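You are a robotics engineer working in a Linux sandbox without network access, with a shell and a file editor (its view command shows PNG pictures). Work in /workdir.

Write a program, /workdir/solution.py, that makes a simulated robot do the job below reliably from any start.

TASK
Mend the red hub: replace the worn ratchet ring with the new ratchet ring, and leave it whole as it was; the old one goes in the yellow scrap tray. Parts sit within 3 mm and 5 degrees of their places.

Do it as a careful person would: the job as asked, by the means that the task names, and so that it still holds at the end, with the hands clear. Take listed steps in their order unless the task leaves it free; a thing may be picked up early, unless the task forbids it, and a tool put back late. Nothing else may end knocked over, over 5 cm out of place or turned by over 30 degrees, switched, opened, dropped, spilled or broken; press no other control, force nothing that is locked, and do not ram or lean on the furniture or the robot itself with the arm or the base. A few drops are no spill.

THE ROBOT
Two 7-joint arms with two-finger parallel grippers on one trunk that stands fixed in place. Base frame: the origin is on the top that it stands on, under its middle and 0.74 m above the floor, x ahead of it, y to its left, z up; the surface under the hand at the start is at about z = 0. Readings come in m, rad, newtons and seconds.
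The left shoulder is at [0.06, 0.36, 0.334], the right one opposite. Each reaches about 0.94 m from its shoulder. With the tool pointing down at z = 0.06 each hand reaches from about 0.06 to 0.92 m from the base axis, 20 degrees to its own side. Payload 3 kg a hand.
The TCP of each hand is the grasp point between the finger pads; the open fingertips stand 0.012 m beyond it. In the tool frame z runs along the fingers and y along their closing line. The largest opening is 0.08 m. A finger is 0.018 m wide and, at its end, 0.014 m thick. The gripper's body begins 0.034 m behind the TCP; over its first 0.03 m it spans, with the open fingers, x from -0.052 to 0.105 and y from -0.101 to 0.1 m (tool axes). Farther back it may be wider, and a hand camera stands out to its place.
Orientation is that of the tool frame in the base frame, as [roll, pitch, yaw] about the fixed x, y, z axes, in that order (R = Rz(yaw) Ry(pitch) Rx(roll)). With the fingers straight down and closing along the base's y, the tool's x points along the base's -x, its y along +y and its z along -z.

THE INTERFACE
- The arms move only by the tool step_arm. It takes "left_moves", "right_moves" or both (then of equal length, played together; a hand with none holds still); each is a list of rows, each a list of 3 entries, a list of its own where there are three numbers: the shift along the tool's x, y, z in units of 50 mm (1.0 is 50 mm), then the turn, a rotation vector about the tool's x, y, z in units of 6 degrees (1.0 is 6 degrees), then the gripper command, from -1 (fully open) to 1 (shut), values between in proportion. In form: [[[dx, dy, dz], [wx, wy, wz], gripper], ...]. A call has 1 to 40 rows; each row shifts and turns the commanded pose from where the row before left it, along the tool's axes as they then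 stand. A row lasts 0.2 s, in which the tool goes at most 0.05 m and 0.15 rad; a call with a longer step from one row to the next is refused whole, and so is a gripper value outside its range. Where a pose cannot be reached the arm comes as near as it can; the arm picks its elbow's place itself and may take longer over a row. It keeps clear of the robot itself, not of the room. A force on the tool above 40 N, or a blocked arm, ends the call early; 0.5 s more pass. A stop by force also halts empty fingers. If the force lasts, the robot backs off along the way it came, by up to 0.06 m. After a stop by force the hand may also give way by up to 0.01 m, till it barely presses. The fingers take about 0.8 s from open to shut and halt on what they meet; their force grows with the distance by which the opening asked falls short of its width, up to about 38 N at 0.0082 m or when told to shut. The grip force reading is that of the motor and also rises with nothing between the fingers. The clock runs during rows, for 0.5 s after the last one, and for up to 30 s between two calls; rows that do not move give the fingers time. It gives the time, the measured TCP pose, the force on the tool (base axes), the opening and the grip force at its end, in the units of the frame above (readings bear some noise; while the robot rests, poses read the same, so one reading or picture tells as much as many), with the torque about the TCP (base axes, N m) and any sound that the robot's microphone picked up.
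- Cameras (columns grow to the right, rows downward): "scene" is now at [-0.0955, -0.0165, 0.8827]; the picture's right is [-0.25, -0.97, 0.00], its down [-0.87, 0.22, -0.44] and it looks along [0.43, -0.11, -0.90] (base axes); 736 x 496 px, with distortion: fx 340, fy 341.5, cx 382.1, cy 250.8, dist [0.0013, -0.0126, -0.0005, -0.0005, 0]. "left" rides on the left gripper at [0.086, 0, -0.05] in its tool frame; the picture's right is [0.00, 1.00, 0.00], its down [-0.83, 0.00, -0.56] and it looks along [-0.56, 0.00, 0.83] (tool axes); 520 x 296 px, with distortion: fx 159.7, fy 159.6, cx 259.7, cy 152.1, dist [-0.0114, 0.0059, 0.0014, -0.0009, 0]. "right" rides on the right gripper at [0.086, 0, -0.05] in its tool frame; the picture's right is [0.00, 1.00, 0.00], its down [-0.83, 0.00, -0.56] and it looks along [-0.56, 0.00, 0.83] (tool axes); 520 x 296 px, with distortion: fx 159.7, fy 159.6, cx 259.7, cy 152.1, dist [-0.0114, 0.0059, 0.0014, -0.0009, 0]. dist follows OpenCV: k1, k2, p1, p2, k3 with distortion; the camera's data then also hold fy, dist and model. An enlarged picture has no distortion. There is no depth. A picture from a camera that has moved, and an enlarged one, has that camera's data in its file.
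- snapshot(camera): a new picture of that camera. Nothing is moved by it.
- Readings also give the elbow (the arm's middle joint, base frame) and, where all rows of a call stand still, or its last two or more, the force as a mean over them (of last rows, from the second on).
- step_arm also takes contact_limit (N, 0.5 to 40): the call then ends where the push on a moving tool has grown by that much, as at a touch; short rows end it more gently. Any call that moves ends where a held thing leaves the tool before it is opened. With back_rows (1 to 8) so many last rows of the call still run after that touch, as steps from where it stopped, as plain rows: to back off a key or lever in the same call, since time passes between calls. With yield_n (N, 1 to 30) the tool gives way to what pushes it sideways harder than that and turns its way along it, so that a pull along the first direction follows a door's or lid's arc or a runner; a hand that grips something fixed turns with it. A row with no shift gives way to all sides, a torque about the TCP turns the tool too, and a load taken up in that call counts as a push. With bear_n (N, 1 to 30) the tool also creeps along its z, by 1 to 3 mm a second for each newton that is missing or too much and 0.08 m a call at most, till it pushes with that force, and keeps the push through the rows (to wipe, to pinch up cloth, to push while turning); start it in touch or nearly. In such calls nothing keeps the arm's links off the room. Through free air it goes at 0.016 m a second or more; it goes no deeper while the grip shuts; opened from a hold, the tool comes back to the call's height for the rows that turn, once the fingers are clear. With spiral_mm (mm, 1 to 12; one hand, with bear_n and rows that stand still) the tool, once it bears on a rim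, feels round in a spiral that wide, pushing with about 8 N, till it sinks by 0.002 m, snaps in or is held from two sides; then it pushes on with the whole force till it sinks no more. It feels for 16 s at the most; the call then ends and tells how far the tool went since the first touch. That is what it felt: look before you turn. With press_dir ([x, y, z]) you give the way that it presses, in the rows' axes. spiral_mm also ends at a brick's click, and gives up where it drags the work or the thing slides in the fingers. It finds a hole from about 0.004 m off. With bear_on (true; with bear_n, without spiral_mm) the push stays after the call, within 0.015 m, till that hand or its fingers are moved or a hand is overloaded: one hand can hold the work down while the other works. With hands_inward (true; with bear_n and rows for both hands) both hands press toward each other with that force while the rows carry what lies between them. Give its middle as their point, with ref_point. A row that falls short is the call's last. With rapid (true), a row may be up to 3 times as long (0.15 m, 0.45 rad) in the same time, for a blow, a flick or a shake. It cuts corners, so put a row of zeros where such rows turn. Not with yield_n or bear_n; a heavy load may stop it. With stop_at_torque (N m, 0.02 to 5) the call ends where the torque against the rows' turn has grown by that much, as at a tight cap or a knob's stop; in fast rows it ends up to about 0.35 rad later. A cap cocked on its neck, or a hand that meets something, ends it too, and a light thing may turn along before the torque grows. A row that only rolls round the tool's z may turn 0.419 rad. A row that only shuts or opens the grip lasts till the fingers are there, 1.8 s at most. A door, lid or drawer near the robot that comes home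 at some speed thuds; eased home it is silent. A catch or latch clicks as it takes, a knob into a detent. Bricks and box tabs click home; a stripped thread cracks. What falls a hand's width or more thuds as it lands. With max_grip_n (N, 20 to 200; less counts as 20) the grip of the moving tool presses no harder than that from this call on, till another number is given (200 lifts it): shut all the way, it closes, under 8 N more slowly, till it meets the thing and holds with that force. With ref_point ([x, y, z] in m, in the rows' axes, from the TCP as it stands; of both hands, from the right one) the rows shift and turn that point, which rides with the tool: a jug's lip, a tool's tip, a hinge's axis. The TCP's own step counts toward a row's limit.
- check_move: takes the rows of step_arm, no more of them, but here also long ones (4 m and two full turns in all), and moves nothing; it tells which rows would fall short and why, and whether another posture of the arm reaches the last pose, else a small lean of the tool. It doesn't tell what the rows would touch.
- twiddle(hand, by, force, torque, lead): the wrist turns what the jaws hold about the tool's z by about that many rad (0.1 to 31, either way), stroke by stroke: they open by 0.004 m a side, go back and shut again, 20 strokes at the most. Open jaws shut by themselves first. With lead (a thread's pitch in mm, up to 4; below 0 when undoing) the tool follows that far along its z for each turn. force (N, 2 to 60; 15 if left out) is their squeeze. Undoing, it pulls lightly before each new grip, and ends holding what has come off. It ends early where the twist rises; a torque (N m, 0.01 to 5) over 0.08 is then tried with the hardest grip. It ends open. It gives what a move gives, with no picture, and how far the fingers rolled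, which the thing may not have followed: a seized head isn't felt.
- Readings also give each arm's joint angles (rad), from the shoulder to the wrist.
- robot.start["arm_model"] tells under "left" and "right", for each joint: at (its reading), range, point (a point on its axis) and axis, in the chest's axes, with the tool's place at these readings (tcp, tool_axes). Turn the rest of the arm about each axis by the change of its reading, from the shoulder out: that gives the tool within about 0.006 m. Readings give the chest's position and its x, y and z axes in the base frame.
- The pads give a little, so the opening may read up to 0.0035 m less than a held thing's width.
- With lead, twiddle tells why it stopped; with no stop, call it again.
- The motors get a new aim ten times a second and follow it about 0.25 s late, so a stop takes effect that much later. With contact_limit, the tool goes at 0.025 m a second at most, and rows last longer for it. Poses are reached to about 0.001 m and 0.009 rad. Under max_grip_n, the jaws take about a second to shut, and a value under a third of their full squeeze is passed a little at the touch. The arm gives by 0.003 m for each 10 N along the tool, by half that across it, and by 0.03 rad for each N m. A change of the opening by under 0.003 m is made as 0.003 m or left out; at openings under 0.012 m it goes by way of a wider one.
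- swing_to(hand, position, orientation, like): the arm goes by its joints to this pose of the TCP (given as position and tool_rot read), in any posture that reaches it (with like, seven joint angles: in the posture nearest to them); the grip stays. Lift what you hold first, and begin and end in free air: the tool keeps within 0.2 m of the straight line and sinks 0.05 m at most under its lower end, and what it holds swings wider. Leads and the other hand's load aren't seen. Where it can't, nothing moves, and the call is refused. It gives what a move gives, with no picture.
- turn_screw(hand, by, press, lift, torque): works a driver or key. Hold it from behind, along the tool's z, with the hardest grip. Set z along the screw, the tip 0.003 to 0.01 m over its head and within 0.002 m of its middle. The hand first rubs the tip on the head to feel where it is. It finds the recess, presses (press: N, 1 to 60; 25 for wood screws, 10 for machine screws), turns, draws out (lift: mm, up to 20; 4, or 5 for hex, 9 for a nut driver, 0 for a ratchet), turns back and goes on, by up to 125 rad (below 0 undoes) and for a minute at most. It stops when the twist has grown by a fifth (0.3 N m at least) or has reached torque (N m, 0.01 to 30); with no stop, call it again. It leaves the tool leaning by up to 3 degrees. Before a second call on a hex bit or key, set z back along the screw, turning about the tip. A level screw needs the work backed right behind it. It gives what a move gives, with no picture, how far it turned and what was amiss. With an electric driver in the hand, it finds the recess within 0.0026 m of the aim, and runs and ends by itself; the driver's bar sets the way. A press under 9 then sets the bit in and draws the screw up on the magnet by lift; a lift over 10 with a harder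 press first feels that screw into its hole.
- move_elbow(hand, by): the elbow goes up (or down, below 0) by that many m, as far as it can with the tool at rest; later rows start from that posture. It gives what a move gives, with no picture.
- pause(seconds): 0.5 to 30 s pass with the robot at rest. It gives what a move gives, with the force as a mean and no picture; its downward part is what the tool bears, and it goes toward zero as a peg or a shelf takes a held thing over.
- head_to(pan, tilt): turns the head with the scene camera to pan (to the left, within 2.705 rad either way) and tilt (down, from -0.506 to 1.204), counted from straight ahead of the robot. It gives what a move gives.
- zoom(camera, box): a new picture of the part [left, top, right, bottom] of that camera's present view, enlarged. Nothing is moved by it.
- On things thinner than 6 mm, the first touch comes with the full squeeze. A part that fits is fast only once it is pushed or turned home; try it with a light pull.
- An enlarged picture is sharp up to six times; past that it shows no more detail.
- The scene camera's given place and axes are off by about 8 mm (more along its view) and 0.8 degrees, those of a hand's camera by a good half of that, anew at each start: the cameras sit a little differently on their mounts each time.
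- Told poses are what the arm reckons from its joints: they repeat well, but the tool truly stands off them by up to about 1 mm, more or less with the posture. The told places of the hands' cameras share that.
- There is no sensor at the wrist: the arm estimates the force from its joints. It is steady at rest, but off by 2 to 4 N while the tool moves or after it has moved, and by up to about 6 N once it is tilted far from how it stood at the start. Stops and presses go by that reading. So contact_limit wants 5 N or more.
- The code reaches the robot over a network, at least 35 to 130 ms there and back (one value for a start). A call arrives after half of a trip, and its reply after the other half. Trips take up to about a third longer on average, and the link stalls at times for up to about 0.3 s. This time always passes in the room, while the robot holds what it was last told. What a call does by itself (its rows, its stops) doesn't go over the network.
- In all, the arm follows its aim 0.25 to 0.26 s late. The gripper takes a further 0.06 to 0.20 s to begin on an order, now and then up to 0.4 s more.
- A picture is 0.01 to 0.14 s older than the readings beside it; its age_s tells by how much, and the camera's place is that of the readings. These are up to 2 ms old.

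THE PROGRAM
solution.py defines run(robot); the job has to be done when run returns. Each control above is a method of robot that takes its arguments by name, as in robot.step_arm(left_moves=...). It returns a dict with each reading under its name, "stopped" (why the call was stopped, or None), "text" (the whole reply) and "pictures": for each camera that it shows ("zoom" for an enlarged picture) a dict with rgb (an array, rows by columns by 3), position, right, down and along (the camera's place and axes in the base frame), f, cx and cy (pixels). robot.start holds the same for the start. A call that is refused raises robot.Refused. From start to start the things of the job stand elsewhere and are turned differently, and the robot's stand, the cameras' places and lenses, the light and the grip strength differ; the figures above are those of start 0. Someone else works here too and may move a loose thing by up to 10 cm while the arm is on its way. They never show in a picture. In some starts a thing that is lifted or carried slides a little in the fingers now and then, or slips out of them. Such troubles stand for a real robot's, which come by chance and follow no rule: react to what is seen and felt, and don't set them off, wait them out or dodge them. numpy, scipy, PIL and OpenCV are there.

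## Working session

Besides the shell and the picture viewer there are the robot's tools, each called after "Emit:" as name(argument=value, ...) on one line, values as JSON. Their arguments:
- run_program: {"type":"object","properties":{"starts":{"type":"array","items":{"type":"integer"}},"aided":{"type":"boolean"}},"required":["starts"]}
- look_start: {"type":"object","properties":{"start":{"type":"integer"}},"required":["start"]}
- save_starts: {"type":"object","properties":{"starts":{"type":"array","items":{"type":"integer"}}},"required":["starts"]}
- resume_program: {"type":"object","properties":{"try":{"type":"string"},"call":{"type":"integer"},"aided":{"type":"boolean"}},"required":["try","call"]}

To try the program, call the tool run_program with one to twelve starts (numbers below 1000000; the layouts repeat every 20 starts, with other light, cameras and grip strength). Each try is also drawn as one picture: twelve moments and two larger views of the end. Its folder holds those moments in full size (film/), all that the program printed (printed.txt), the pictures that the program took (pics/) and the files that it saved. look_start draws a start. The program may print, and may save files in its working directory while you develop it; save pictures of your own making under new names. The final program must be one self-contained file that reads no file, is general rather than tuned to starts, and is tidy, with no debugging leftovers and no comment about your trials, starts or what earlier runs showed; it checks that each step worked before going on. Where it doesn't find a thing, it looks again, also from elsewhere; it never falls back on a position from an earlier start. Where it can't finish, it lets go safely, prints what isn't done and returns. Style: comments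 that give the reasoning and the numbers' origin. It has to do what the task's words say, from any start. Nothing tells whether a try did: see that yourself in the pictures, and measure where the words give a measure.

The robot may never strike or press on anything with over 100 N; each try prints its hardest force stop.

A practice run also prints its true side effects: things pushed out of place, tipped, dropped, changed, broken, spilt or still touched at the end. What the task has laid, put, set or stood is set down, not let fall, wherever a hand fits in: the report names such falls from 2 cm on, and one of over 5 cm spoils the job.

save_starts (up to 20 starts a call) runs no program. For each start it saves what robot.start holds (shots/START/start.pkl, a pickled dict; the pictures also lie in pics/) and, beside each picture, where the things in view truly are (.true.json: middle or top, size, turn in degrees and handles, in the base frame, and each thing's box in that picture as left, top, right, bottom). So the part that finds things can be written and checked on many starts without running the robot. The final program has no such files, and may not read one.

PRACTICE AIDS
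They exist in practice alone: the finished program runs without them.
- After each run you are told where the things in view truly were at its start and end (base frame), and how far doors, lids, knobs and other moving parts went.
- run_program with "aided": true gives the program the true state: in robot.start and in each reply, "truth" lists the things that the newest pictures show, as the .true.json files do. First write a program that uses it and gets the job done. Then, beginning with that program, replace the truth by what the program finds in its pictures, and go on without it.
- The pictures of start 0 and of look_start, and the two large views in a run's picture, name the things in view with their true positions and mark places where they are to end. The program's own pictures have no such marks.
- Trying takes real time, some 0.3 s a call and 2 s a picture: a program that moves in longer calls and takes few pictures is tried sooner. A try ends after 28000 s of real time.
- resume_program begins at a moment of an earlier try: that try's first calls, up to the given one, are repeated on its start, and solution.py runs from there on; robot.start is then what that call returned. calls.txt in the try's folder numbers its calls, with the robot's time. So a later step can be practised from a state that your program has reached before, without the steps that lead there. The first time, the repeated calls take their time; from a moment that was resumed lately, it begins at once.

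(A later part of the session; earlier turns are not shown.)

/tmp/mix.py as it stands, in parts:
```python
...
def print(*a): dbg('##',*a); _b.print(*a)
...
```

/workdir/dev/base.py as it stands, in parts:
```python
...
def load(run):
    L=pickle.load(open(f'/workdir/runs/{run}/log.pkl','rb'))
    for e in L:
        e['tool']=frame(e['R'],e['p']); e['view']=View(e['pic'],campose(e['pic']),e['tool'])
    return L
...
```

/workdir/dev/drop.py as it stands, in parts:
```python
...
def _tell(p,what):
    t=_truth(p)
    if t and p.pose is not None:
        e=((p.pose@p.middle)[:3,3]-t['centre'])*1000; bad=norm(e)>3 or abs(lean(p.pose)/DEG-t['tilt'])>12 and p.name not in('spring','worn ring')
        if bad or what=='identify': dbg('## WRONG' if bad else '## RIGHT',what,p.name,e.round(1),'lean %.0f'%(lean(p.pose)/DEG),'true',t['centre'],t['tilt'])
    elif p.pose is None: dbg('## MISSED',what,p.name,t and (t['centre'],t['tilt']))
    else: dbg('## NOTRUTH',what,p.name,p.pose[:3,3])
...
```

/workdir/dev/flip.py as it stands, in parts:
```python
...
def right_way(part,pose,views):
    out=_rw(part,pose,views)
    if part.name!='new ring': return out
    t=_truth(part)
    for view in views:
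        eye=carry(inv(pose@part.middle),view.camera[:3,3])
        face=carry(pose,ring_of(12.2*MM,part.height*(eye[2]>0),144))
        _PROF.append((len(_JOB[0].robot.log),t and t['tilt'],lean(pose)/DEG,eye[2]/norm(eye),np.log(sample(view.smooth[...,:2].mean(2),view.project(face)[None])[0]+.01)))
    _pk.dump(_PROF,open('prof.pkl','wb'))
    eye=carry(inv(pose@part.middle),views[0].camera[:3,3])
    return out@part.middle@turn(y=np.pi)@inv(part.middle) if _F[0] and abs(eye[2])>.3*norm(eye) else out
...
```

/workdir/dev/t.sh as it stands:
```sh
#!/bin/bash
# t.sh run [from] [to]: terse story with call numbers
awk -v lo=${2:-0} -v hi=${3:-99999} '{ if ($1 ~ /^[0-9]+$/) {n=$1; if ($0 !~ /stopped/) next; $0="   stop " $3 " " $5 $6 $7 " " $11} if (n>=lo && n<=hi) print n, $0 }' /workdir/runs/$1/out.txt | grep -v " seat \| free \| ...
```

```bash
cd /workdir && for r in 172 173 174 179 180; do echo == $r; dev/t.sh 036_start$r | grep -v "Not done" | sed 's/new ring//; s/## WRONG/W/; s/## RIGHT/R/' | head -62; done
```

```text
== 172
90 teeth 0.001 0.794
90 W identify  [-0.1 -0.3 -0.7] lean 180 true [0.352, -0.008, 0.005] 0
90 grip  left [0.351 -0.008 0.016 ] [27. 50.824]
97 teeth 0.001 -0.510
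97 W check  [-0.7 -0.4 -0.7] lean 180 true [0.352, -0.008, 0.005] 0
103 down  left [0.228 0.003 0.017] [50.824 0. ]
127 ## MISSED check  ([0.23, -0.004, 0.015], 90)
163 likely  (0.228,0.000)0.60 (0.428,0.208)0.03 (0.648,0.044)0.03 (0.552,-0.128)0.03 (0.472,0.164)0.03
175 teeth 0.003 0.623
175 R identify  [0.2 0.1 0.4] lean 90 true [0.23, -0.004, 0.015] 90
175 grip  left [0.233 -0.007 0.024] [12. -32.586]
182 teeth 0.001 -0.496
188 down  left [0.311 0.056 0.023] [-32.586 0. ]
204 stop l [0.313,0.055,0.022] 0.028
208 teeth 0.093 0.522
208 W check  [-0.1 0.3 -1.2] lean 0 true [0.319, 0.057, 0.005] 180
215 teeth 0.040 0.806
215 R identify  [0.2 0.1 -0.7] lean 180 true [0.319, 0.057, 0.005] 180
221 teeth 0.046 0.808
221 R identify  [0.6 0.4 -0.7] lean 180 true [0.319, 0.057, 0.005] 180
228 teeth 0.039 0.810
228 R identify  [0.1 -0.5 -0.7] lean 180 true [0.319, 0.057, 0.005] 180
232 teeth 0.018 0.81
232 R identify  [0.9 0.2 -0.7] lean 180 true [0.319, 0.057, 0.005] 180
236 teeth 0.068 -0.794
242 teeth 0.025 -0.960
249 teeth 0.084 -0.793
255 teeth 0.027 -0.960
255 ## The hub is mended, and the worn ring lies in the scrap tray.
264 ## cpu 35.96 calls 265
== 173
91 teeth 0.000 0.862
91 W identify  [0.8 -0.2 -0.7] lean 180 true [0.21, -0.234, 0.005] 0
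91 grip  left [0.210 -0.234 0.013] [0. 0.]
99 teeth 0.001 -0.772
99 W check  [0.6 -0.1 -0.6] lean 180 true [0.21, -0.234, 0.005] 0
105 down  left [0.351 -0.091 0.013] [0. 0.]
122 stop l [0.351,-0.089,0.012] 0.038
124 teeth 0.000 -0.756
124 W check  [-0.2 -0. -0.6] lean 180 true [0.352, -0.09, 0.005] 0
124 grip  left [0.351 -0.090 0.016 ] [27. 50.655]
135 teeth 0.000 -0.536
135 W check  [-0.8 -0. -0.6] lean 180 true [0.352, -0.09, 0.005] 0
141 down  left [0.146 -0.081 0.017] [50.655 0. ]
156 stop l [0.147,-0.081,0.016] 0.029
160 ## MISSED check  ([0.139, -0.081, 0.015], 90)
193 likely  (0.140,-0.080)0.54 (0.236,0.132)0.06 (0.320,0.044)0.04 (-0.008,-0.288)0.04 (0.352,0.092)0.03
205 teeth 0.001 0.538
205 R identify  [0.3 -0.3 0.4] lean 90 true [0.139, -0.081, 0.015] 90
205 grip  left [0.151 -0.078 0.017] [51. -30.173]
223 down  left [0.364 -0.06 0.018] [-30.173 0. ]
226 stop l [0.222,-0.081,0.205] 0
277 ## MISSED identify  ([0.06, 0.015, 0.005], 180)
277 likely  (0.060,0.016)0.51 (0.236,0.132)0.06 (0.316,0.044)0.05 (0.352,0.092)0.04 (0.416,0.148)0.03
290 ## MISSED identify  ([0.06, 0.015, 0.005], 180)
292 ## the job has stopped: the arm cannot get over the hub
292 Traceback (most recent call last):
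292 File "solution.py", line 1991, in reported
292 yield
292 File "solution.py", line 2000, in run
292 job.mend()
292 ~~~~~~~~^^
292 File "solution.py", line 2068, in _mend
292 if p.pose is None and p.where!='hand': s.search(p); continue
292 ~~~~~~~~^^^
292 File "solution.py", line 1590, in search
292 if look(part):
292 ~~~~^^^^^^
292 File "solution.py", line 1416, in check_axle
292 raise Stuck("the arm cannot get over the hub")
292 <run_path>.Stuck: the arm cannot get over the hub
292 
302 ## cpu 60.14 calls 303
== 174
88 teeth 0.001 0.808
88 W identify  [-0.2 -0.2 -0.6] lean 180 true [0.374, -0.043, 0.005] 0
88 grip  left [0.375 -0.041 0.016] [48. -29.821]
101 teeth 0.001 -0.992
101 W check  [-0.4 0.7 -0.7] lean 180 true [0.374, -0.043, 0.005] 0
107 down  left [0.192 0.061 0.021 ] [-29.821 0. ]
122 stop l [0.191,0.060,0.020] 0.028
126 teeth 0.008 -0.958
126 grip  left [0.188 0.060 0.023] [12. 50.87]
131 teeth 0.012 0.864
137 down  left [0.403 -0.020 0.016] [50.87 0. ]
151 stop l [0.403,-0.019,0.020] 0.028
155 teeth 0.002 0.997
155 W check  [0.3 0.1 -0.7] lean 180 true [0.404, -0.022, 0.005] 0
155 grip  left [0.403 -0.019 0.016] [48. -29.950]
162 teeth 0.004 -0.992
162 W check  [-0. 0.3 -0.7] lean 180 true [0.404, -0.022, 0.005] 0
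168 down  left [0.192 0.061 0.021] [-29.950 0. ]
183 stop l [0.191,0.060,0.021] 0.028
187 teeth 0.007 -0.957
187 grip  left [0.188 0.072 0.025] [6. 56.750]
196 ## MISSED check  ([0.188, 0.068, 0.015], 90)
196 ## the  is no longer where it was
227 likely  (0.188,0.072)0.55 (0.436,0.216)0.03 (0.548,0.140)0.03 (0.580,0.096)0.03 (0.480,0.168)0.02
242 teeth 0.001 0.584
242 R identify  [0. -0.1 0.3] lean 89 true [0.188, 0.068, 0.015] 90
242 grip  left [0.188 0.073 0.025 ] [6. 56.243]
250 teeth 0.057 0.619
256 down  left [0.407 -0.024 0.023 ] [56.243 0. ]
272 stop l [0.407,-0.024,0.023] 0.028
276 teeth 0.006 0.997
276 W check  [-3.4 7.1 -9.7] lean 180 true [0.408, -0.028, 0.014] 140
276 grip  left [0.403 -0.018 0.016] [48. -29.941]
283 teeth 0.006 -0.993
283 W check  [-3.4 7.1 -9.7] lean 180 true [0.408, -0.028, 0.014] 140
289 down  left [0.397 0.047 0.021] [-29.941 0. ]
308 stop l [0.397,0.047,0.021] 0.028
312 teeth 0.014 -0.964
312 W check  [3.9 -6.7 1. ] lean 78 true [0.398, 0.057, 0.015] 90
312 grip  left [0.406 0.041 0.022] [21. 50.751]
324 teeth 0.021 0.952
324 W check  [-0.3 0.8 0.9] lean 78 true [0.398, 0.057, 0.015] 90
331 down  left [0.407 -0.024 0.017] [50.751 0. ]
347 stop l [0.407,-0.023,0.019] 0.028
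351 teeth 0.006 0.997
359 teeth 0.044 0.804
359 R identify  [0.3 -0.5 -0.7] lean 180 true [0.408, -0.027, 0.005] 180
365 teeth 0.027 0.808
365 R identify  [-0.2 -0.6 -0.7] lean 180 true [0.408, -0.027, 0.005] 180
370 teeth 0.018 0.934
370 R identify  [-1.3 0.4 -0.7] lean 180 true [0.408, -0.027, 0.005] 180
376 teeth 0.057 -0.794
382 teeth 0.041 -0.963
389 teeth 0.057 -0.799
389 ## The hub is mended, and the worn ring lies in the scrap tray.
397 ## cpu 45.37 calls 398
== 179
90 teeth 0.000 0.866
90 W identify  [-0.8 0.3 -0.6] lean 180 true [0.264, 0.143, 0.005] 0
90 grip  left [0.262 0.143 0.016 ] [27. 50.821]
100 teeth 0.000 -0.545
100 W check  [-0.9 0.2 -0.6] lean 180 true [0.264, 0.143, 0.005] 0
106 down  left [0.234 -0.190 0.017] [50.821 0. ]
125 ## MISSED check  ([0.239, -0.197, 0.015], 90)
161 likely  (0.236,-0.200)0.57 (0.480,-0.024)0.03 (0.532,-0.020)0.03 (0.760,-0.020)0.03 (0.708,0.136)0.03
170 teeth 0.000 0.517
170 R identify  [-0.5 0. 0.4] lean 90 true [0.239, -0.197, 0.015] 90
170 grip  left [0.244 -0.200 0.024] [9. 53.530]
181 teeth 0.040 0.732
187 down  left [0.350 0.088 0.020] [53.530 0. ]
206 stop l [0.350,0.088,0.021] 0.028
210 teeth 0.001 0.999
210 grip  left [0.351 0.088 0.016] [48. -29.904]
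220 teeth 0.003 -0.995
226 down  left [0.149 -0.141 0.021] [-29.904 0. ]
241 stop l [0.150,-0.142,0.021] 0.028
245 teeth 0.018 -0.964
245 W check  [-0.6 0.6 0.9] lean 78 true [0.147, -0.135, 0.015] 90
245 grip  left [0.149 -0.136 0.024] [6. 50.853]
253 ## MISSED check  ([0.147, -0.135, 0.015], 90)
253 ## the  is no longer where it was
290 likely  (0.144,-0.136)0.54 (0.712,0.132)0.03 (0.760,-0.020)0.03 (0.532,-0.020)0.03 (0.480,-0.024)0.02
302 teeth 0.000 0.533
302 R identify  [-0.4 0.7 0.4] lean 90 true [0.147, -0.135, 0.015] 90
302 grip  left [0.150 -0.136 0.024] [6. 53.666]
310 teeth 0.046 0.696
317 down  left [0.350 0.089 0.019] [53.666 0. ]
335 stop l [0.351,0.089,0.020] 0.028
339 teeth 0.001 0.999
339 grip  left [0.350 0.087 0.016] [48. -29.928]
346 teeth 0.006 -0.995
353 down  left [0.149 -0.137 0.021 ] [-29.928 0. ]
369 stop l [0.151,-0.138,0.020] 0.028
373 ## MISSED check  ([0.147, -0.132, 0.015], 90)
373 ## The hub is mended, and the worn ring lies in the scrap tray.
387 ## cpu 46.87 calls 388
== 180
93 teeth 0.000 0.824
93 W identify  [-0.3 0.8 -0.6] lean 180 true [0.217, -0.186, 0.005] 0
93 grip  left [0.214 -0.183 0.016] [48. -29.843]
109 teeth 0.000 -0.995
109 W check  [-0.3 1. -0.6] lean 180 true [0.217, -0.186, 0.005] 0
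116 down  left [0.212 -0.008 0.020] [-29.843 0. ]
117 stop l [0.215,-0.182,0.225] 0
174 teeth 0.027 0.819
174 ## NOTRUTH identify  [0.238 -0.196 -0.000]
182 teeth 0.028 0.822
182 ## NOTRUTH identify  [0.238 -0.195 0.008]
190 teeth 0.038 0.825
190 ## NOTRUTH identify  [0.238 -0.195 0.008]
196 teeth 0.019 0.869
196 ## NOTRUTH identify  [0.238 -0.195 0.010]
200 teeth 0.029 0.869
200 ## NOTRUTH identify  [0.238 -0.197 0.010]
200 ## The hub is mended, and the worn ring lies in the scrap tray.
213 ## cpu 32.04 calls 214
```

```bash
cd /workdir && awk '{ if ($1 ~ /^[0-9]+$/) n=$1; if (n>=226) print }' runs/036_start173/out.txt | grep -v "zoom$" | cut -c1-260 | grep -v "File\|~~\|yield" | tail -62
```

```text
  250 swing l 347.3 [0.3833, -0.295, 0.4062] [-0.6, 0.2, 0.1] 0.0423 [1.06, 0.38, 0.09] 
  255 swing l 350.5 [0.3401, -0.2957, 0.4027] [1.0, 0.8, 2.0] 0.0423 [1.17, 0.35, -0.01] 
  256 swing l 353.4 [0.2944, -0.296, 0.402] [-0.4, 0.8, 1.4] 0.0423 [1.18, 0.33, 0.02] 
  257 swing l 356.2 [0.2466, -0.2951, 0.4062] [0.3, 0.6, 0.9] 0.0423 [1.22, 0.3, 0.0] 
ring [(array([0.06 , 0.016]), np.float64(0.6830511793805166)), (array([0.22 , 0.296]), np.float64(0.5555842125432131)), (array([0.224, 0.356]), np.float64(0.5108562421698625)), (array([ 0.316, -0.484]), np.float64(0.21283445137491216))]
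  262 swing l 361.7 [0.2159, -0.2354, 0.4308] [-1.5, -0.7, -0.1] 0.0423 [1.18, 0.1, 0.07] 
  263 swing l 363.4 [0.1867, -0.1695, 0.4446] [-0.4, 1.3, 0.7] 0.0423 [1.18, -0.11, 0.1] 
  264 swing l 365.1 [0.1621, -0.1006, 0.4448] [-0.8, 0.3, 1.0] 0.0423 [1.28, -0.32, 0.02] 
  265 swing l 366.8 [0.1425, -0.0323, 0.4316] [-1.1, -1.0, 1.4] 0.0423 [1.34, -0.52, -0.0] 
  266 swing l 368.6 [0.1275, 0.0345, 0.406] [-0.5, 2.1, 0.7] 0.0423 [1.35, -0.73, 0.01] 
  268 step_ l 370.9 [0.1268, 0.034, 0.2204] [-1.2, -0.9, 1.0] 0.0423 [1.35, -0.5, 0.03] 
  269 step_ l 372.1 [0.1269, 0.0342, 0.2208] [-1.3, -1.2, 0.9] 0.08 [1.35, -0.5, 0.02] 
  271 step_ l 374 [0.1267, 0.0338, 0.3703] [-0.5, 0.5, -0.1] 0.08 [1.34, -0.71, 0.02] 
  272 swing l 377 [0.0605, 0.0184, 0.3701] [-0.2, -0.1, 0.9] 0.08 [1.52, -0.68, 0.04] 
  273 swing_to REFUSED it found no way there; nothing moved
  274 left hand would fall short: row 14, 15, 16 (row 14: the arm would meet the robot's body; short by 0.002 m and 0.052 rad; no clear posture reaches the last pose from here; it does with the tool turned 
  275 swing l 379.8 [-0.0072, 0.0341, 0.3696] [-0.1, 0.3, 0.5] 0.08 [1.71, -0.72, 0.06] 
  276 step_ l 380.6 [-0.0071, 0.034, 0.3697] [0.0, 0.3, 0.5] 0.08 [1.71, -0.71, 0.06] 
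   identify 2 0.35/0 0.33/89 0.31/11
   shows new ring 0.3473 0.5424 [ 0.0605  0.0152 -0.0006] 0.01059
## MISSED identify new ring ([0.06, 0.015, 0.005], 180)
likely new ring (0.060,0.016)0.51 (0.236,0.132)0.06 (0.316,0.044)0.05 (0.352,0.092)0.04 (0.416,0.148)0.03
  278 swing l 389.4 [0.0485, 0.0263, 0.3697] [0.3, -0.1, 1.4] 0.08 [1.57, -0.71, 0.03] 
  279 swing l 392.1 [0.1053, 0.0287, 0.3697] [0.0, -0.5, 1.3] 0.08 [1.43, -0.71, 0.0] 
  281 step_ l 394.8 [0.1062, 0.0267, 0.1398] [0.2, 1.8, 1.4] 0.08 [1.41, -0.22, 0.02] 
  282 step_ l 395.6 [0.1061, 0.0269, 0.14] [0.2, 1.8, 1.2] 0.08 [1.42, -0.22, 0.02] 
  284 step_ l 398.4 [0.1059, 0.0279, 0.3701] [-0.4, 0.9, 1.0] 0.08 [1.42, -0.71, 0.01] 
  285 swing l 401.3 [0.0494, 0.0165, 0.3701] [-0.7, 0.3, 1.2] 0.08 [1.56, -0.68, 0.04] 
  286 swing_to REFUSED it found no way there; nothing moved
  287 left hand would fall short: row 1, 2, 3, 4, 5, 6, 7, 8, 9, 10, 11, 12, 13, 14, 15, 16 (row 1: the arm would meet the robot's body; short by 0.004 m and 0.087 rad; no clear posture reaches the last pos
  288 swing l 404.1 [-0.0078, 0.0338, 0.3699] [-0.1, 1.4, 2.2] 0.08 [1.71, -0.72, 0.06] 
  289 step_ l 404.8 [-0.0075, 0.0338, 0.3699] [-0.3, 1.6, 1.9] 0.08 [1.71, -0.72, 0.06] 
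   identify 2 0.34/0 0.32/91 0.29/76
   shows new ring 0.3439 0.4953 [ 0.0604  0.0153 -0.0008] 0.02746
## MISSED identify new ring ([0.06, 0.015, 0.005], 180)
  291 swing_to REFUSED it found no way there; nothing moved
  292 left hand would fall short: row 2, 3, 4 (row 2: the arm would meet the robot's body; short by 0.013 m and 0.017 rad; no clear posture reaches the last pose from here; it does with the tool turned by [
## the job has stopped: the arm cannot get over the hub
Traceback (most recent call last):
<run_path>.Stuck: the arm cannot get over the hub

## Not done: the worn ring has to go in the tray.
## Not done: the new ring has to go on the hub.
## Not done: the spring has to go on the hub.
## Not done: the freehub body has to go on the hub.
## Not done: the end cap has to go on the hub.
## Not done: the end cap has to be pressed home.
  293 step_ l 411.6 [-0.0078, 0.0345, 0.4801] [0.7, 2.3, 1.5] 0.08 [1.69, -0.72, 0.06] 
  294 swing l 412.8 [0.1304, 0.0232, 0.481] [-1.6, 0.6, -0.4] 0.08 [1.41, -0.67, -0.03] 
  295 swing l 414.4 [0.2647, 0.071, 0.4816] [-0.9, -0.2, -0.3] 0.08 [0.91, -0.64, 0.03] 
  296 swing l 415.8 [0.372, 0.1704, 0.4826] [-1.0, 0.6, 0.3] 0.08 [0.56, -0.61, -0.02] 
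  297 swing l 417.3 [0.4324, 0.309, 0.4829] [-1.4, 0.3, 1.6] 0.08 [0.12, -0.58, 0.01] 
  298 swing l 418.7 [0.4328, 0.4637, 0.4824] [-0.5, -0.5, 1.7] 0.08 [-0.27, -0.54, 0.0] 
  299 swing l 420.3 [0.3686, 0.6102, 0.4821] [-0.9, -0.3, 0.4] 0.08 [-0.67, -0.51, -0.01] 
  300 swing l 421.8 [0.2487, 0.7226, 0.4813] [-0.5, -0.3, 1.5] 0.08 [-1.11, -0.48, 0.01] 
  301 swing l 423.4 [0.0897, 0.7789, 0.4799] [-0.3, 0.3, -1.3] 0.08 [-1.53, -0.44, 0.02] 
  302 swing l 426.5 [-0.4015, 0.6391, 0.4802] [-2.3, 1.0, 0.1] 0.08 [-2.48, -0.07, -0.12] 
## cpu 60.14 calls 303
```

View /workdir/runs/036_start173/film.png

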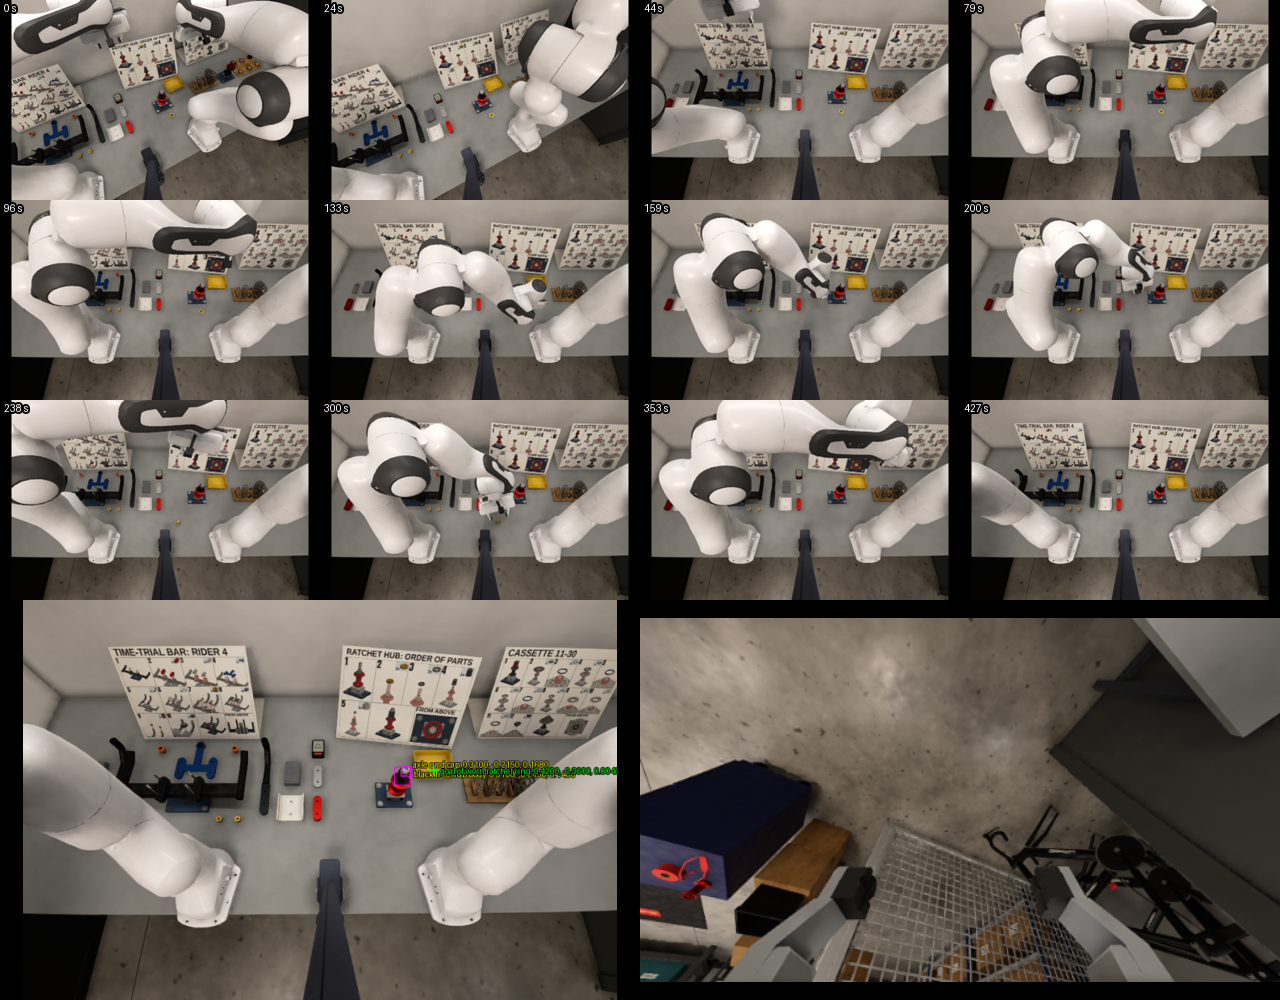

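```bash
cd /workdir && python3 - <<'E'
import pickle
L=pickle.load(open('runs/036_start173/log.pkl','rb'))
for i,(n,k,o) in enumerate(L):
    if isinstance(o,dict) and o.get('stopped'): print(i,n,o['stopped'][:300],o['left_position'],o['left_force'],o['left_opening'])
for i in (274,287,292): print(i,L[i][2]['text'][:500])
E
grep -n "^ *\(11[5-9]\|12[0-3]\|15[0-8]\) " runs/036_start173/out.txt | cut -c1-200; sed -n 80,271p src/e_arm.py
```

```text
122 step_arm stopped in row 1 (left hand): the force on the tool passed its limit at 40 N (the readings are from after the stop); the commanded pose is now the measured one [0.3512, -0.0896, 0.0125] [-1.1, 0.6, 2.0] 0.038
156 step_arm stopped in row 2 (left hand): the force on the tool changed by as much as was asked; the commanded pose now lies on the row's line, as far along as the tool got [0.1475, -0.0812, 0.0169] [0.3, 0.8, 2.2] 0.029
226 swing_to stopped (left hand): the held thing left the tool; the commanded pose is now the measured one [0.222, -0.0817, 0.2055] [-0.1, 1.8, 1.9] 0.0
274 left hand would fall short: row 14, 15, 16 (row 14: the arm would meet the robot's body; short by 0.002 m and 0.052 rad; no clear posture reaches the last pose from here; it does with the tool turned by [-0.262, 0.0, 0.0] rad about the base axes)
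287 left hand would fall short: row 1, 2, 3, 4, 5, 6, 7, 8, 9, 10, 11, 12, 13, 14, 15, 16 (row 1: the arm would meet the robot's body; short by 0.004 m and 0.087 rad; no clear posture reaches the last pose from here; it does with the tool turned by [-0.262, 0.0, 0.0] rad about the base axes)
292 left hand would fall short: row 2, 3, 4 (row 2: the arm would meet the robot's body; short by 0.013 m and 0.017 rad; no clear posture reaches the last pose from here; it does with the tool turned by [-0.14, 0.227, 0.0] rad about the base axes)
117:  115 zoom
120:  116 zoom
122:  117 step_ l 162.8 [0.3512, -0.0895, 0.0583] [-1.3, 0.3, 0.1] 0.029 [0.99, 0.46, 0.0] 
123:  118 step_ l 167 [0.3518, -0.0891, 0.0221] [-1.9, 0.9, 1.4] 0.029 [1.0, 0.55, 0.0] 
124:  119 step_ l 168.4 [0.3517, -0.09, 0.0156] [-1.9, 0.8, 2.0] 0.029 [1.0, 0.57, -0.0] 
125:  120 step_ l 169.6 [0.3514, -0.0895, 0.0129] [-0.5, 0.2, 4.9] 0.029 [0.99, 0.58, 0.01] 
126:  121 step_ l 170.4 [0.3515, -0.0896, 0.0129] [-1.7, 1.1, 4.4] 0.029 [0.99, 0.58, 0.01] 
127:  122 step_ l 171.3 [0.3512, -0.0896, 0.0125] [-1.1, 0.6, 2.0] 0.038 [0.99, 0.58, 0.0] stopped in row 1 (left hand): the force on the tool passed its limit a
128:  123 step_ l 173.1 [0.3513, -0.0892, 0.0573] [0.4, -0.4, 0.9] 0.042 [0.98, 0.46, 0.01] 
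159:  150 step_ l 218.7 [0.1465, -0.0812, 0.0671] [-0.5, 1.1, 1.1] 0.029 [1.09, 0.42, 0.03] 
160:  151 step_ l 219.9 [0.1473, -0.081, 0.0625] [0.1, 0.3, 1.4] 0.029 [1.09, 0.43, 0.03] 
161:  152 zoom
164:  153 zoom
166:  154 step_ l 224.8 [0.1459, -0.0807, 0.0269] [-0.7, 1.4, 1.0] 0.029 [1.12, 0.53, 0.01] 
167:  155 step_ l 226.4 [0.1461, -0.0816, 0.018] [-0.2, 1.0, 1.4] 0.029 [1.11, 0.56, 0.02] 
168:  156 step_ l 227.7 [0.1475, -0.0812, 0.0169] [0.3, 0.8, 2.2] 0.029 [1.11, 0.56, 0.02] stopped in row 2 (left hand): the force on the tool changed by as much
169:  157 step_ l 228.4 [0.1474, -0.0813, 0.0178] [-0.1, 1.1, 1.2] 0.029 [1.11, 0.56, 0.02] 
170:  158 step_ l 229.4 [0.1474, -0.0813, 0.0178] [-0.2, 1.1, 1.5] 0.042 [1.11, 0.56, 0.02] 
        self.aside, self.behind = (
            shift(*self.shoulder[:2]) @ turn(z=angle * outward) @ hand_down((reach, 0, 0.48))
            for angle, reach in ((1.5, 0.42), (2.6, 0.54)))
        self.parked = False

        picture = robot.start["pictures"][side]
        self.lens = picture["f"], np.array([picture["cx"], picture["cy"]])
        self.size = np.array(picture["rgb"].shape[1::-1], float)
        self.told_mount = self.mount = inv(self.tool) @ camera_pose(picture)
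        self.pad_views = []
        self.grey = None

    def reading(self, name):
        return np.array(self.readings[f"{self.side}_{name}"])

    @property
    def tool(self):
        axes = Rotation.from_euler("xyz", self.reading("tool_rot")).as_matrix()
        return frame(axes, self.reading("position"))

    @property
    def opening(self):
        return float(self.reading("opening"))

    # The arm's own model. The postures are chosen here, so that it is known
    # beforehand where wrist and forearm will be.

    def forward(self, joints):
        """The tool's pose, and each joint's pivot and axis."""
        pose, pivots, axes = np.eye(4), [], []
        for pivot, axis, angle in zip(self.pivots, self.axes, joints - self.rest):
            pivots.append(carry(pose, pivot))
            axes.append(pose[:3, :3] @ axis)
            pose = pose @ turn(*axis * angle)
            pose[:3, 3] = pivots[-1] - pose[:3, :3] @ pivot
        return pose @ self.rest_tool, np.array(pivots), np.array(axes)

    def solve(self, tool):
        """Joint angles for this pose with the elbow straight up (third joint at 0),
        or None if there are none well inside the limits."""
        joints = np.array([0, 0, 0, 2.0, 0, np.pi - 2.0, 0])       # bent, fingers down
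        ahead = tool[:3, 3] - 0.2 * tool[:3, 2] - self.shoulder    # about the wrist
        joints[0] = np.arctan2(ahead[1], ahead[0]) * self.axes[0, 2]
        pose, _, axes = self.forward(joints)
        twist = np.arctan2(pose[:3, 1] @ tool[:3, 0], pose[:3, 0] @ tool[:3, 0])
        joints[6] = twist * np.sign(axes[6] @ pose[:3, 2])
        free = [0, 1, 3, 4, 5, 6]
        for _ in range(25):
            pose, pivots, axes = self.forward(joints)
            error = np.r_[tool[:3, 3] - pose[:3, 3], 0.3 * pose[:3, :3] @ rotvec(inv(pose) @ tool)]
            if norm(error) < MM:
                middle = self.limits[6].mean()
                joints[6] = (joints[6] - middle + np.pi) % (2 * np.pi) - np.pi + middle
                inside = abs(joints - self.limits.mean(1)) < np.ptp(self.limits, axis=1) / 2 - 0.1
                # Nearly stretched, the arm cannot follow a line. With a straight and
                # rolled wrist it can only by throwing its elbow out to one side.
                nimble = joints[3] > 0.85 and (joints[5] > 0.35 or abs(joints[4]) < 0.4)
                return joints if inside.all() and nimble else None
            slopes = np.c_[np.cross(axes, pose[:3, 3] - pivots), 0.3 * axes][free]
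            step = np.linalg.solve(slopes @ slopes.T + 1e-4 * np.eye(6), slopes @ error)
            joints[free] += step * min(1, 0.5 / abs(step).max())
        return None

    def can_sink(self, tool, top):
        """Whether the arm can come straight down to this pose from the height top."""
        return all(self.solve(shift(z=z) @ tool) is not None
                   for z in np.arange(HOVER, max(top - tool[2, 3], HOVER + MM), 0.06))

    def link_points(self, joints):
        """The undersides of wrist and forearm, which are 60 mm in radius."""
        tool, pivots, _ = self.forward(joints)
        elbow, wrist, last = pivots[3], pivots[5], carry(tool, [0, 0, -0.207])
        centres = [wrist + (elbow - wrist) * s for s in (0, 0.15, 0.3, 0.5)] + [(wrist + last) / 2]
        return np.vstack([centre + 0.06 * BALL for centre in centres])

    # Moving.

    def took(self, reply):
        self.readings.update(reply)
        self.heard += "".join(x for x in reply["text"].split("\n") if x.startswith("heard"))
        stopped = reply["stopped"] or ""
        if "left the tool" in stopped:
            raise Trouble("the part slipped out of the fingers")
        return stopped

    def step(self, rows, **options):
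        for first in range(0, len(rows), 40):
            moves = {f"{self.side}_moves": rows[first:first + 40]}
            stopped = self.took(self.robot.step_arm(**moves, **options))
            if stopped:
                return stopped
        return ""

    def rows(self, goal, pace, start=None):
        """The rows for the straight way to goal, at most pace (m) and 0.1 rad each."""
        start = self.tool if start is None else start
        distance, angle = gap(start, goal)
        count = max(1, int(np.ceil(max(distance / pace, angle / 0.1))))
        poses = [between(start, goal, k / count) for k in range(count + 1)]
        steps = [inv(a) @ b for a, b in zip(poses, poses[1:])]
        return [[(s[:3, 3] / 0.05).tolist(), (rotvec(s) / (6 * DEG)).tolist(), self.grip]
                for s in steps]

    def can_make(self, rows):
        reply = self.robot.check_move(**{f"{self.side}_moves": rows[:40]})
        return "would fall short: row" not in reply["text"]

    def can_go(self, goal):
        return self.can_make(self.rows(goal, 20 * MM))

    def rise(self, height, pace=5 * MM, **options):
        """Straight up (or down) by this much; returns why it stopped early, if it did."""
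        return self.step(self.rows(shift(z=height) @ self.tool, pace), **options)

    def lower(self, goal):
        """Over goal, then down to it or to a touch; returns the way that is left.

        Friction leaves the arm up to 1 mm off its aim, and about equally far while it
        keeps going one way. So it is aimed anew twice on the way down. At 10 mm a
        second it stops within 3 mm, or some 10 N, of even a rigid touch."""
        over = shift(z=self.tool[2, 3] - goal[2, 3]) @ goal
        if gap(self.tool, over)[0] > MM:
            self.step(self.rows(over, 3 * MM))
        for short in (12 * MM, 4 * MM, 0):
            if self.tool[2, 3] - goal[2, 3] > 1.5 * short:
                if self.step(self.rows(shift(z=short) @ goal, 2 * MM), contact_limit=TOUCH):
                    break
        return self.tool[2, 3] - goal[2, 3]

    def swing(self, joints):
        """Go to this posture by the joints. Near the other arm the robot finds no such
        way; there the tool is led along the same path in rows. False if that fails too."""
        tool, start = self.forward(joints)[0], self.reading("joint angles")
        angles = Rotation.from_matrix(tool[:3, :3]).as_euler("xyz")
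        try:
            stopped = self.took(self.robot.swing_to(hand=self.side, position=tool[:3, 3].tolist(),
                                                    orientation=angles.tolist(), like=joints.tolist()))
        except self.robot.Refused:
            poses = [self.tool] + [self.forward(j)[0] for j in np.linspace(start, joints, 5)[1:]]
            rows = [row for a, b in zip(poses, poses[1:]) for row in self.rows(b, 20 * MM, a)]
            if not self.can_make(rows):
                return False
            stopped = self.step(rows)
        if stopped:
            raise Stuck(f"the {self.side} arm has met something on its way")
        return gap(self.tool, tool)[0] < 10 * MM

    def open_to(self, opening):
        self.grip = float(np.clip(1 - 2 * opening / OPEN, -1, 1))
        self.step([[[0, 0, 0], [0, 0, 0], self.grip]])

    # Looking.

    def zoom(self, middle, times):
        """The part of the camera's view round this pixel, so many times enlarged."""
        size = self.size / np.clip(times, 1, 6)
        corner = np.clip(middle - size / 2, 0, self.size - size)
        reply = self.robot.zoom(camera=self.side, box=np.r_[corner, corner + size].tolist())
        view = View(reply["pictures"]["zoom"], self.tool @ self.mount, self.tool)
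        view.grey = self.grey
        return view

    def look_at(self, points, margin):
        """A picture that holds these points, and this much room round them."""
        local = carry(inv(self.tool @ self.mount), points)
        focal, middle = self.lens
        pixels = middle + focal * local[:, :2] / np.maximum(local[:, 2:], 0.03)
        size = np.ptp(pixels, axis=0) + 2 * margin * focal / max(local[:, 2].mean(), 0.03)
        return self.zoom((pixels.min(0) + pixels.max(0)) / 2, (self.size / size).min())

    def tiles(self):
        """Four pictures that cover the part of the view that the fingers leave free."""
        return [self.zoom(self.size * at, 2.6) for at in itertools.product((0.32, 0.68), (0.19, 0.55))]

    def pad_model(self, mount):
        return [(view, inv(mount), *edges) for view, edges in self.pad_views]

    def find_mount(self):
        """Find where the camera truly sits, from its view of the pads at two
        openings. It is told only to some 5 mm across its view and 15 mm along it."""
        self.pad_views = []
        for opening in (0.03, OPEN):
            self.open_to(opening)
            edges = pad_edges(self.opening)
            self.pad_views.append((self.look_at(carry(self.tool, edges[0]), 20 * MM), edges))
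        moves = grid(span(14 * MM, 0.7 * MM), span(14 * MM, 0.7 * MM), span(27 * MM, 1.5 * MM))
        score = sum(view.agreement(*rest, moves, blur=1.5)
                    for view, *rest in self.pad_model(self.told_mount))
        six = fit(lambda x: self.pad_model(self.told_mount @ nudge(x)),
                  np.r_[-moves[score.argmax()], 0, 0, 0], MOUNT_SPREAD, prior=np.zeros(6))
        self.mount = self.told_mount @ nudge(six)
        return min(view.agreement(*rest)[0] for view, *rest in self.pad_model(self.mount)) > 0.7
```

```bash
cd /workdir && cat dev/z.py; python3 dev/z.py 036_start173 270 277 283 290; sed -n 1,262p src/f_bench.py
```

```text
import sys
exec(open('dev/base.py').read())
Z=zooms(sys.argv[1]); ids=[int(a) for a in sys.argv[2:]]
ims=[]
for i in ids:
    im=(255*(Z[i]['rgb']/255.)**.8).astype('uint8').copy(); cv2.putText(im,str(i),(4,16),0,.55,(255,0,255),2); ims.append(im)
cols=3 if len(ims)>4 else 2
h,w=max(i.shape[0] for i in ims),max(i.shape[1] for i in ims)
M=np.zeros((h*((len(ims)+cols-1)//cols),w*min(cols,len(ims)),3),'uint8')
for n,im in enumerate(ims): M[n//cols*h:n//cols*h+im.shape[0],n%cols*w:n%cols*w+im.shape[1]]=im
cv2.imwrite('m.png',M[...,::-1])


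# ---------------------------------------------------------------- the bench
# The cameras give no depth, but wherever a picture shows bare bench, the whole
# line of sight to it is free. Pictures from several sides thus carve out a map
# of the greatest height that anything can have at each place.

CELL = 4 * MM
CORNER = np.array([-0.1, -0.8])
CELLS = (225, 400)
LEVELS = np.array([2, 6, 10, 15, 21, 27, 33, 40, 50, 65, 80, 100, 120, 140, 160,
                   180, 200, 230, 260, 290, 330]) * MM
PLACES = (CORNER + grid(*map(np.arange, CELLS)) * CELL).reshape(*CELLS, 2)


def cell_of(points):
    cells = np.rint((np.asarray(points)[..., :2] - CORNER) / CELL).astype(int)
    return tuple(np.moveaxis(np.clip(cells, 0, np.array(CELLS) - 1), -1, 0))


def away_from(place):
    return norm(PLACES - place[:2], axis=2)


def disc(radius):
    return cv2.getStructuringElement(cv2.MORPH_ELLIPSE, (2 * int(round(radius)) + 1,) * 2)


def laid_out(view, image, z):
    """An image of this view, laid onto the map's cells at the height z."""
    lens = np.array([[view.focal, 0, view.middle[0]], [0, view.focal, view.middle[1]], [0, 0, 1]])
    cells = [[0, CELL, CORNER[0]], [CELL, 0, CORNER[1]], [0, 0, z], [0, 0, 1]]
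    return cv2.warpPerspective(image.astype(np.float32), lens @ inv(view.camera)[:3] @ cells,
                               CELLS[::-1], flags=cv2.INTER_LINEAR | cv2.WARP_INVERSE_MAP)


def mean_of(views, images, z, fewest=1):
    """The mean of the images over those views that show each cell, or over the fewest."""
    count = sum(laid_out(view, np.ones(view.rgb.shape[:2]), z) for view in views)
    return sum(laid_out(*pair, z) for pair in zip(views, images)) / np.maximum(count, fewest)


def blobs(image, radius):
    """How much more a map has within this radius of each cell than just outside it."""
    inner = np.pad(disc(radius / CELL), 4)
    outer = disc(radius / CELL + 4) - np.pad(disc(radius / CELL + 1), 3)
    return cv2.filter2D(image, -1, inner / inner.sum() - outer / outer.sum())


def changed(view, before):
    """1 where a picture differs from an earlier one taken from about the same pose."""
    height, width = view.rgb.shape[:2]
    pixels = grid(np.arange(height), np.arange(width))[:, ::-1].reshape(height, width, 2)
    pixels = before.project(view.on_level(pixels, 0))
    # Pictures lag the readings, which shifts them by a few pixels; the exposure varies too.
    window = cv2.createHanningWindow((width, height), cv2.CV_32F)
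    lag = cv2.phaseCorrelate(view.slope.copy(), sample(before.slope, pixels), window)[0]
    pixels += np.clip(lag, -5, 5)
    earlier = sample(before.smooth, pixels)
    earlier *= np.median((view.smooth + 0.01) / (earlier + 0.01), axis=(0, 1))
    # Against the range of each pixel's neighbours, as edges never match exactly.
    high, low = cv2.dilate(earlier, disc(1)), cv2.erode(earlier, disc(1))
    over = np.maximum(view.smooth - high, low - view.smooth) - 0.5 * (high - low)
    return (over.max(2) / 0.04 - 0.5).clip(0, 1) * before.holds(pixels, 3)


def views_of(stations):
    return [view for views in stations.values() for view in views]


def peaks(image, apart, least):
    """The places of a map's highest values, best first and this far apart."""
    image = image.copy()
    while image.max() > least:
        place = PLACES[np.unravel_index(image.argmax(), CELLS)]
        image[away_from(place) < apart] = 0
        yield place


def plain(view, lenience=1):
    """Where a picture has no edges. Shadows are soft and do not count."""
    slope = cv2.GaussianBlur(view.slope, (0, 0), 1.0)
    return slope < lenience * (2.2 * view.grain + 0.003)


def bench_grey(views):
    """The commonest colour of plain surfaces in views from above is the bench's."""
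    colours = np.vstack([view.smooth[plain(view)] ** 2 + 0.01 for view in views])
    counts, bins = np.histogram(colours[:, 1], np.arange(0.1, 1, 0.04))
    return np.median(colours[abs(colours[:, 1] - bins[counts.argmax()] - 0.02) < 0.04], axis=0)


def bare(view, known=None):
    """Where a picture shows the bench itself: large plain patches of its grey, or
    (given the cells known to be bare) plain patches that mostly lie on those."""
    tint = (view.smooth ** 2 + 0.01) / view.grey
    light = tint.mean(2)
    grey = (abs(tint / light[..., None] - 1).max(2) < 0.1) & (light > 0.15) & (light < 1.3)
    # Opened, so that no patch leaks into a grey thing through a gap in its outline.
    patches = cv2.morphologyEx((plain(view) & grey).astype(np.uint8), cv2.MORPH_OPEN, disc(2))
    count, labels, stats, _ = cv2.connectedComponentsWithStats(patches, connectivity=4)
    good = np.zeros(count, bool)
    for label in np.flatnonzero(stats[1:, cv2.CC_STAT_AREA] > 0.015 * labels.size) + 1:
        inside = labels == label
        if known is None:
            good[label] = 0.7 < np.median(light[inside]) < 1.15
        else:
            good[label] = known[cell_of(view.on_level(np.argwhere(inside)[::20, ::-1], 0))].mean() > 0.6
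    return good[labels]


def stereo(stations):
    """For each level and cell, how well the fine detail round it matches between the
    stations' pictures: up to 1 where a surface lies there, about 0 elsewhere."""
    def detail(view):
        fine, coarse = (cv2.GaussianBlur(view.smooth, (0, 0), blur) for blur in (1.2, 5))
        return np.dstack([fine - coarse, np.ones_like(fine[..., 0])])

    def around(image):
        return cv2.GaussianBlur(image.astype(np.float32), (0, 0), 12 * MM / CELL)

    stations = [[(view, detail(view)) for view in views] for views in stations]
    matches = []
    for z in LEVELS:
        laid = np.array([sum(laid_out(*pair, z) for pair in station) for station in stations])
        seen = laid[..., 3:] > 0.99
        laid, count = laid[..., :3] / np.maximum(laid[..., 3:], 1) * seen, seen.sum((0, 3))
        own = (laid ** 2).sum((0, 3))
        shared = (laid.sum(0) ** 2).sum(2) - own
        matches.append(around(shared) / (around(own * (count - 1)) + 2e-4) * (count > 2))
    return np.array(matches)


class Tray:
    """The yellow tray: the pose of its middle on the bench, and its half sides."""

    def __init__(self, pose, half):
        self.pose, self.half = pose, half

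    @classmethod
    def find(cls, views):
        """The largest yellow patch, if it fills a rectangle large enough for the job."""
        yellow = mean_of(views, [coloured(view, "gold") for view in views], TRAY_RIM) > 0.55
        yellow = cv2.morphologyEx(yellow.astype(np.uint8), cv2.MORPH_OPEN, disc(5))
        outlines = cv2.findContours(yellow, cv2.RETR_EXTERNAL, cv2.CHAIN_APPROX_NONE)[0]
        if not outlines:
            return None
        outline = max(outlines, key=cv2.contourArea)
        middle, sides, angle = cv2.minAreaRect(outline[:, 0, ::-1].astype(np.float32))
        if min(sides) * CELL < 0.06 or cv2.contourArea(outline) < 0.7 * np.prod(sides):
            return None
        return cls(shift(*(CORNER + np.array(middle) * CELL)) @ turn(z=angle * DEG),
                   (np.array(sides) + 1) * CELL / 2)

    def depth(self, places):
        """How far inside the rim's outer edge these places lie."""
        local = (np.asarray(places)[..., :2] - self.pose[:2, 3]) @ self.pose[:2, :2]
        return (self.half - abs(local)).min(-1)

    def fence(self, place):
        """Heights that keep the fingers on this place's side of the rim, for
        a finger on its far side would pinch the tray along with the part."""
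        return TRAY_RIM * ((self.depth(PLACES) * self.depth(place) < 0) & (away_from(place) < 0.06))


class Bench:
    def __init__(self, bases):
        self.free = np.zeros((len(LEVELS), *CELLS), bool)
        self.matched = np.full(CELLS, LEVELS[-1])       # heights by stereo, where it is clear
        self.bases = bases      # of the arms, whose shaded white can pass for the bench
        self.hub = None         # pose of the hub's axis on the bench
        self.tray = None

    def carve(self, view, mask, above=0.0, cells=True):
        """The lines of sight through this mask are free down to the height above."""
        for free, z in zip(self.free, LEVELS):
            if above <= z < view.camera[2, 3] - 0.03:
                free |= (laid_out(view, mask, z) > 0.9) & cells

    def survey(self, stations):
        """Start the map afresh. The plate and the tray are of known height, so
        their colours tell of free space too (near them: leaflets have colours also)."""
        views = views_of(stations)
        self.free[:] = False
        self.tray = Tray.find(views)
        for view in views:
            self.carve(view, bare(view))
            self.carve(view, coloured(view, "blue"), PLATE_TOP, away_from(self.hub[:3, 3]) < 0.1)
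            if self.tray:
                self.carve(view, coloured(view, "gold"), TRAY_RIM, self.tray.depth(PLACES) > -0.03)
        # Carving leaves a steep roof over flat things. Stereo shows their true tops;
        # the highest level that matches at all well counts, with 8 mm to spare.
        carved = self.heights()
        matches = stereo(stations.values()) * (LEVELS[:, None, None] <= carved + 10 * MM)
        best = matches.max(0)
        tops = (LEVELS[:, None, None] * (matches > 0.5 * best)).max(0) + 8 * MM
        # A plain patch has nothing to match. It is taken to rise gently from its border.
        away, border = distance_transform_edt((best < 0.35) | (carved == 0), CELL, return_indices=True)
        self.matched = np.where(away < 0.04, tops[tuple(border)] + away, LEVELS[-1])

    def refine(self, view):
        """A close-up trims the outlines that the survey left too wide."""
        if view.camera[2, 2] < -np.cos(45 * DEG):
            self.carve(view, bare(view, self.free[0]))

    def forget(self, place, radius):
        """What stood here is a part, and parts are kept track of one by one."""
        self.free[:, away_from(place) < radius] = True

    def heights(self, parts=(), likely=False):
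        """The greatest height that anything may have in each cell, or else the likely one."""
        # Things stand on the bench: what floats over two free levels is only unseen.
        clear = self.free[:-1] & self.free[1:]
        heights = np.where(clear.any(0), np.r_[0, LEVELS[1:]][clear.argmax(0)], LEVELS[-1])
        if likely:
            heights = np.minimum(heights, self.matched)
        # Any real thing leaves a patch; a line one cell wide is the rim of a shadow.
        heights = heights * binary_opening(heights > 0, np.ones((2, 2)))
        for base in self.bases:
            heights[away_from(base) < 0.09] = LEVELS[-1]
        if self.tray:
            depth = self.tray.depth(PLACES)
            heights[depth > 0] = TRAY_RIM
            heights[depth > 8 * MM] = TRAY_FLOOR
        if self.hub is not None:
            # Over its flange the hub's own shape is known better than the carving shows it.
            out = away_from(self.hub[:3, 3])
            top = np.select([out < 12 * MM, out < 22 * MM], [0.177, 0.161], 0.12)
            heights = np.where(out < 0.032, top, heights)
            heights = np.where((out >= 0.032) & (out < 0.06), np.minimum(heights, 0.12), heights)
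        for part in parts:
            corners = carry(part.pose, part.corners())
            outline = cv2.convexHull(np.transpose(cell_of(corners))[:, ::-1].astype(np.int32))
            covered = cv2.fillConvexPoly(np.zeros(CELLS, np.uint8), outline, 1) > 0
            heights[covered] = np.maximum(heights[covered], corners[:, 2].max())
        return heights.astype(np.float32)


class Room:
    """Tells whether the arm fits in. The fingers are placed to the millimetre and
    move slowly near things, so they get a smaller margin than hand and wrist."""

    def __init__(self, heights, finger_margin, margin):
        self.for_fingers = cv2.dilate(heights, disc(finger_margin / CELL)) - 0.5 * MM
        self.for_hand = cv2.dilate(heights, disc(margin / CELL))
        self.for_hand += np.where(self.for_hand > 0, margin / 2, SKIM - 0.5 * MM)

    def overlap(self, fingers=np.zeros((0, 3)), hand=np.zeros((0, 3))):
        """How deep each of these points lies in things; 0 for those that are clear."""
        return np.r_[self.for_fingers[cell_of(fingers)] - fingers[:, 2],
                     self.for_hand[cell_of(hand)] - hand[:, 2]].clip(0)


def hub_likeness(views):
    """For each cell, how like the hub's axis it looks: a red flange that ends where
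    it should, high over a blue plate. Flat drawings of it fail by their parallax."""
    def share(colour, radius, z):
        kernel = disc(radius / CELL) - np.pad(disc(radius / CELL - 1), 1)
        seen = mean_of(views, [coloured(view, colour) for view in views], z)
        return cv2.filter2D(seen, -1, kernel / kernel.sum())
    flange = share("red", 24 * MM, 0.108) - share("red", 40 * MM, 0.108)
    return np.sqrt(flange.clip(0) * share("blue", 40 * MM, PLATE_TOP).clip(0))
```

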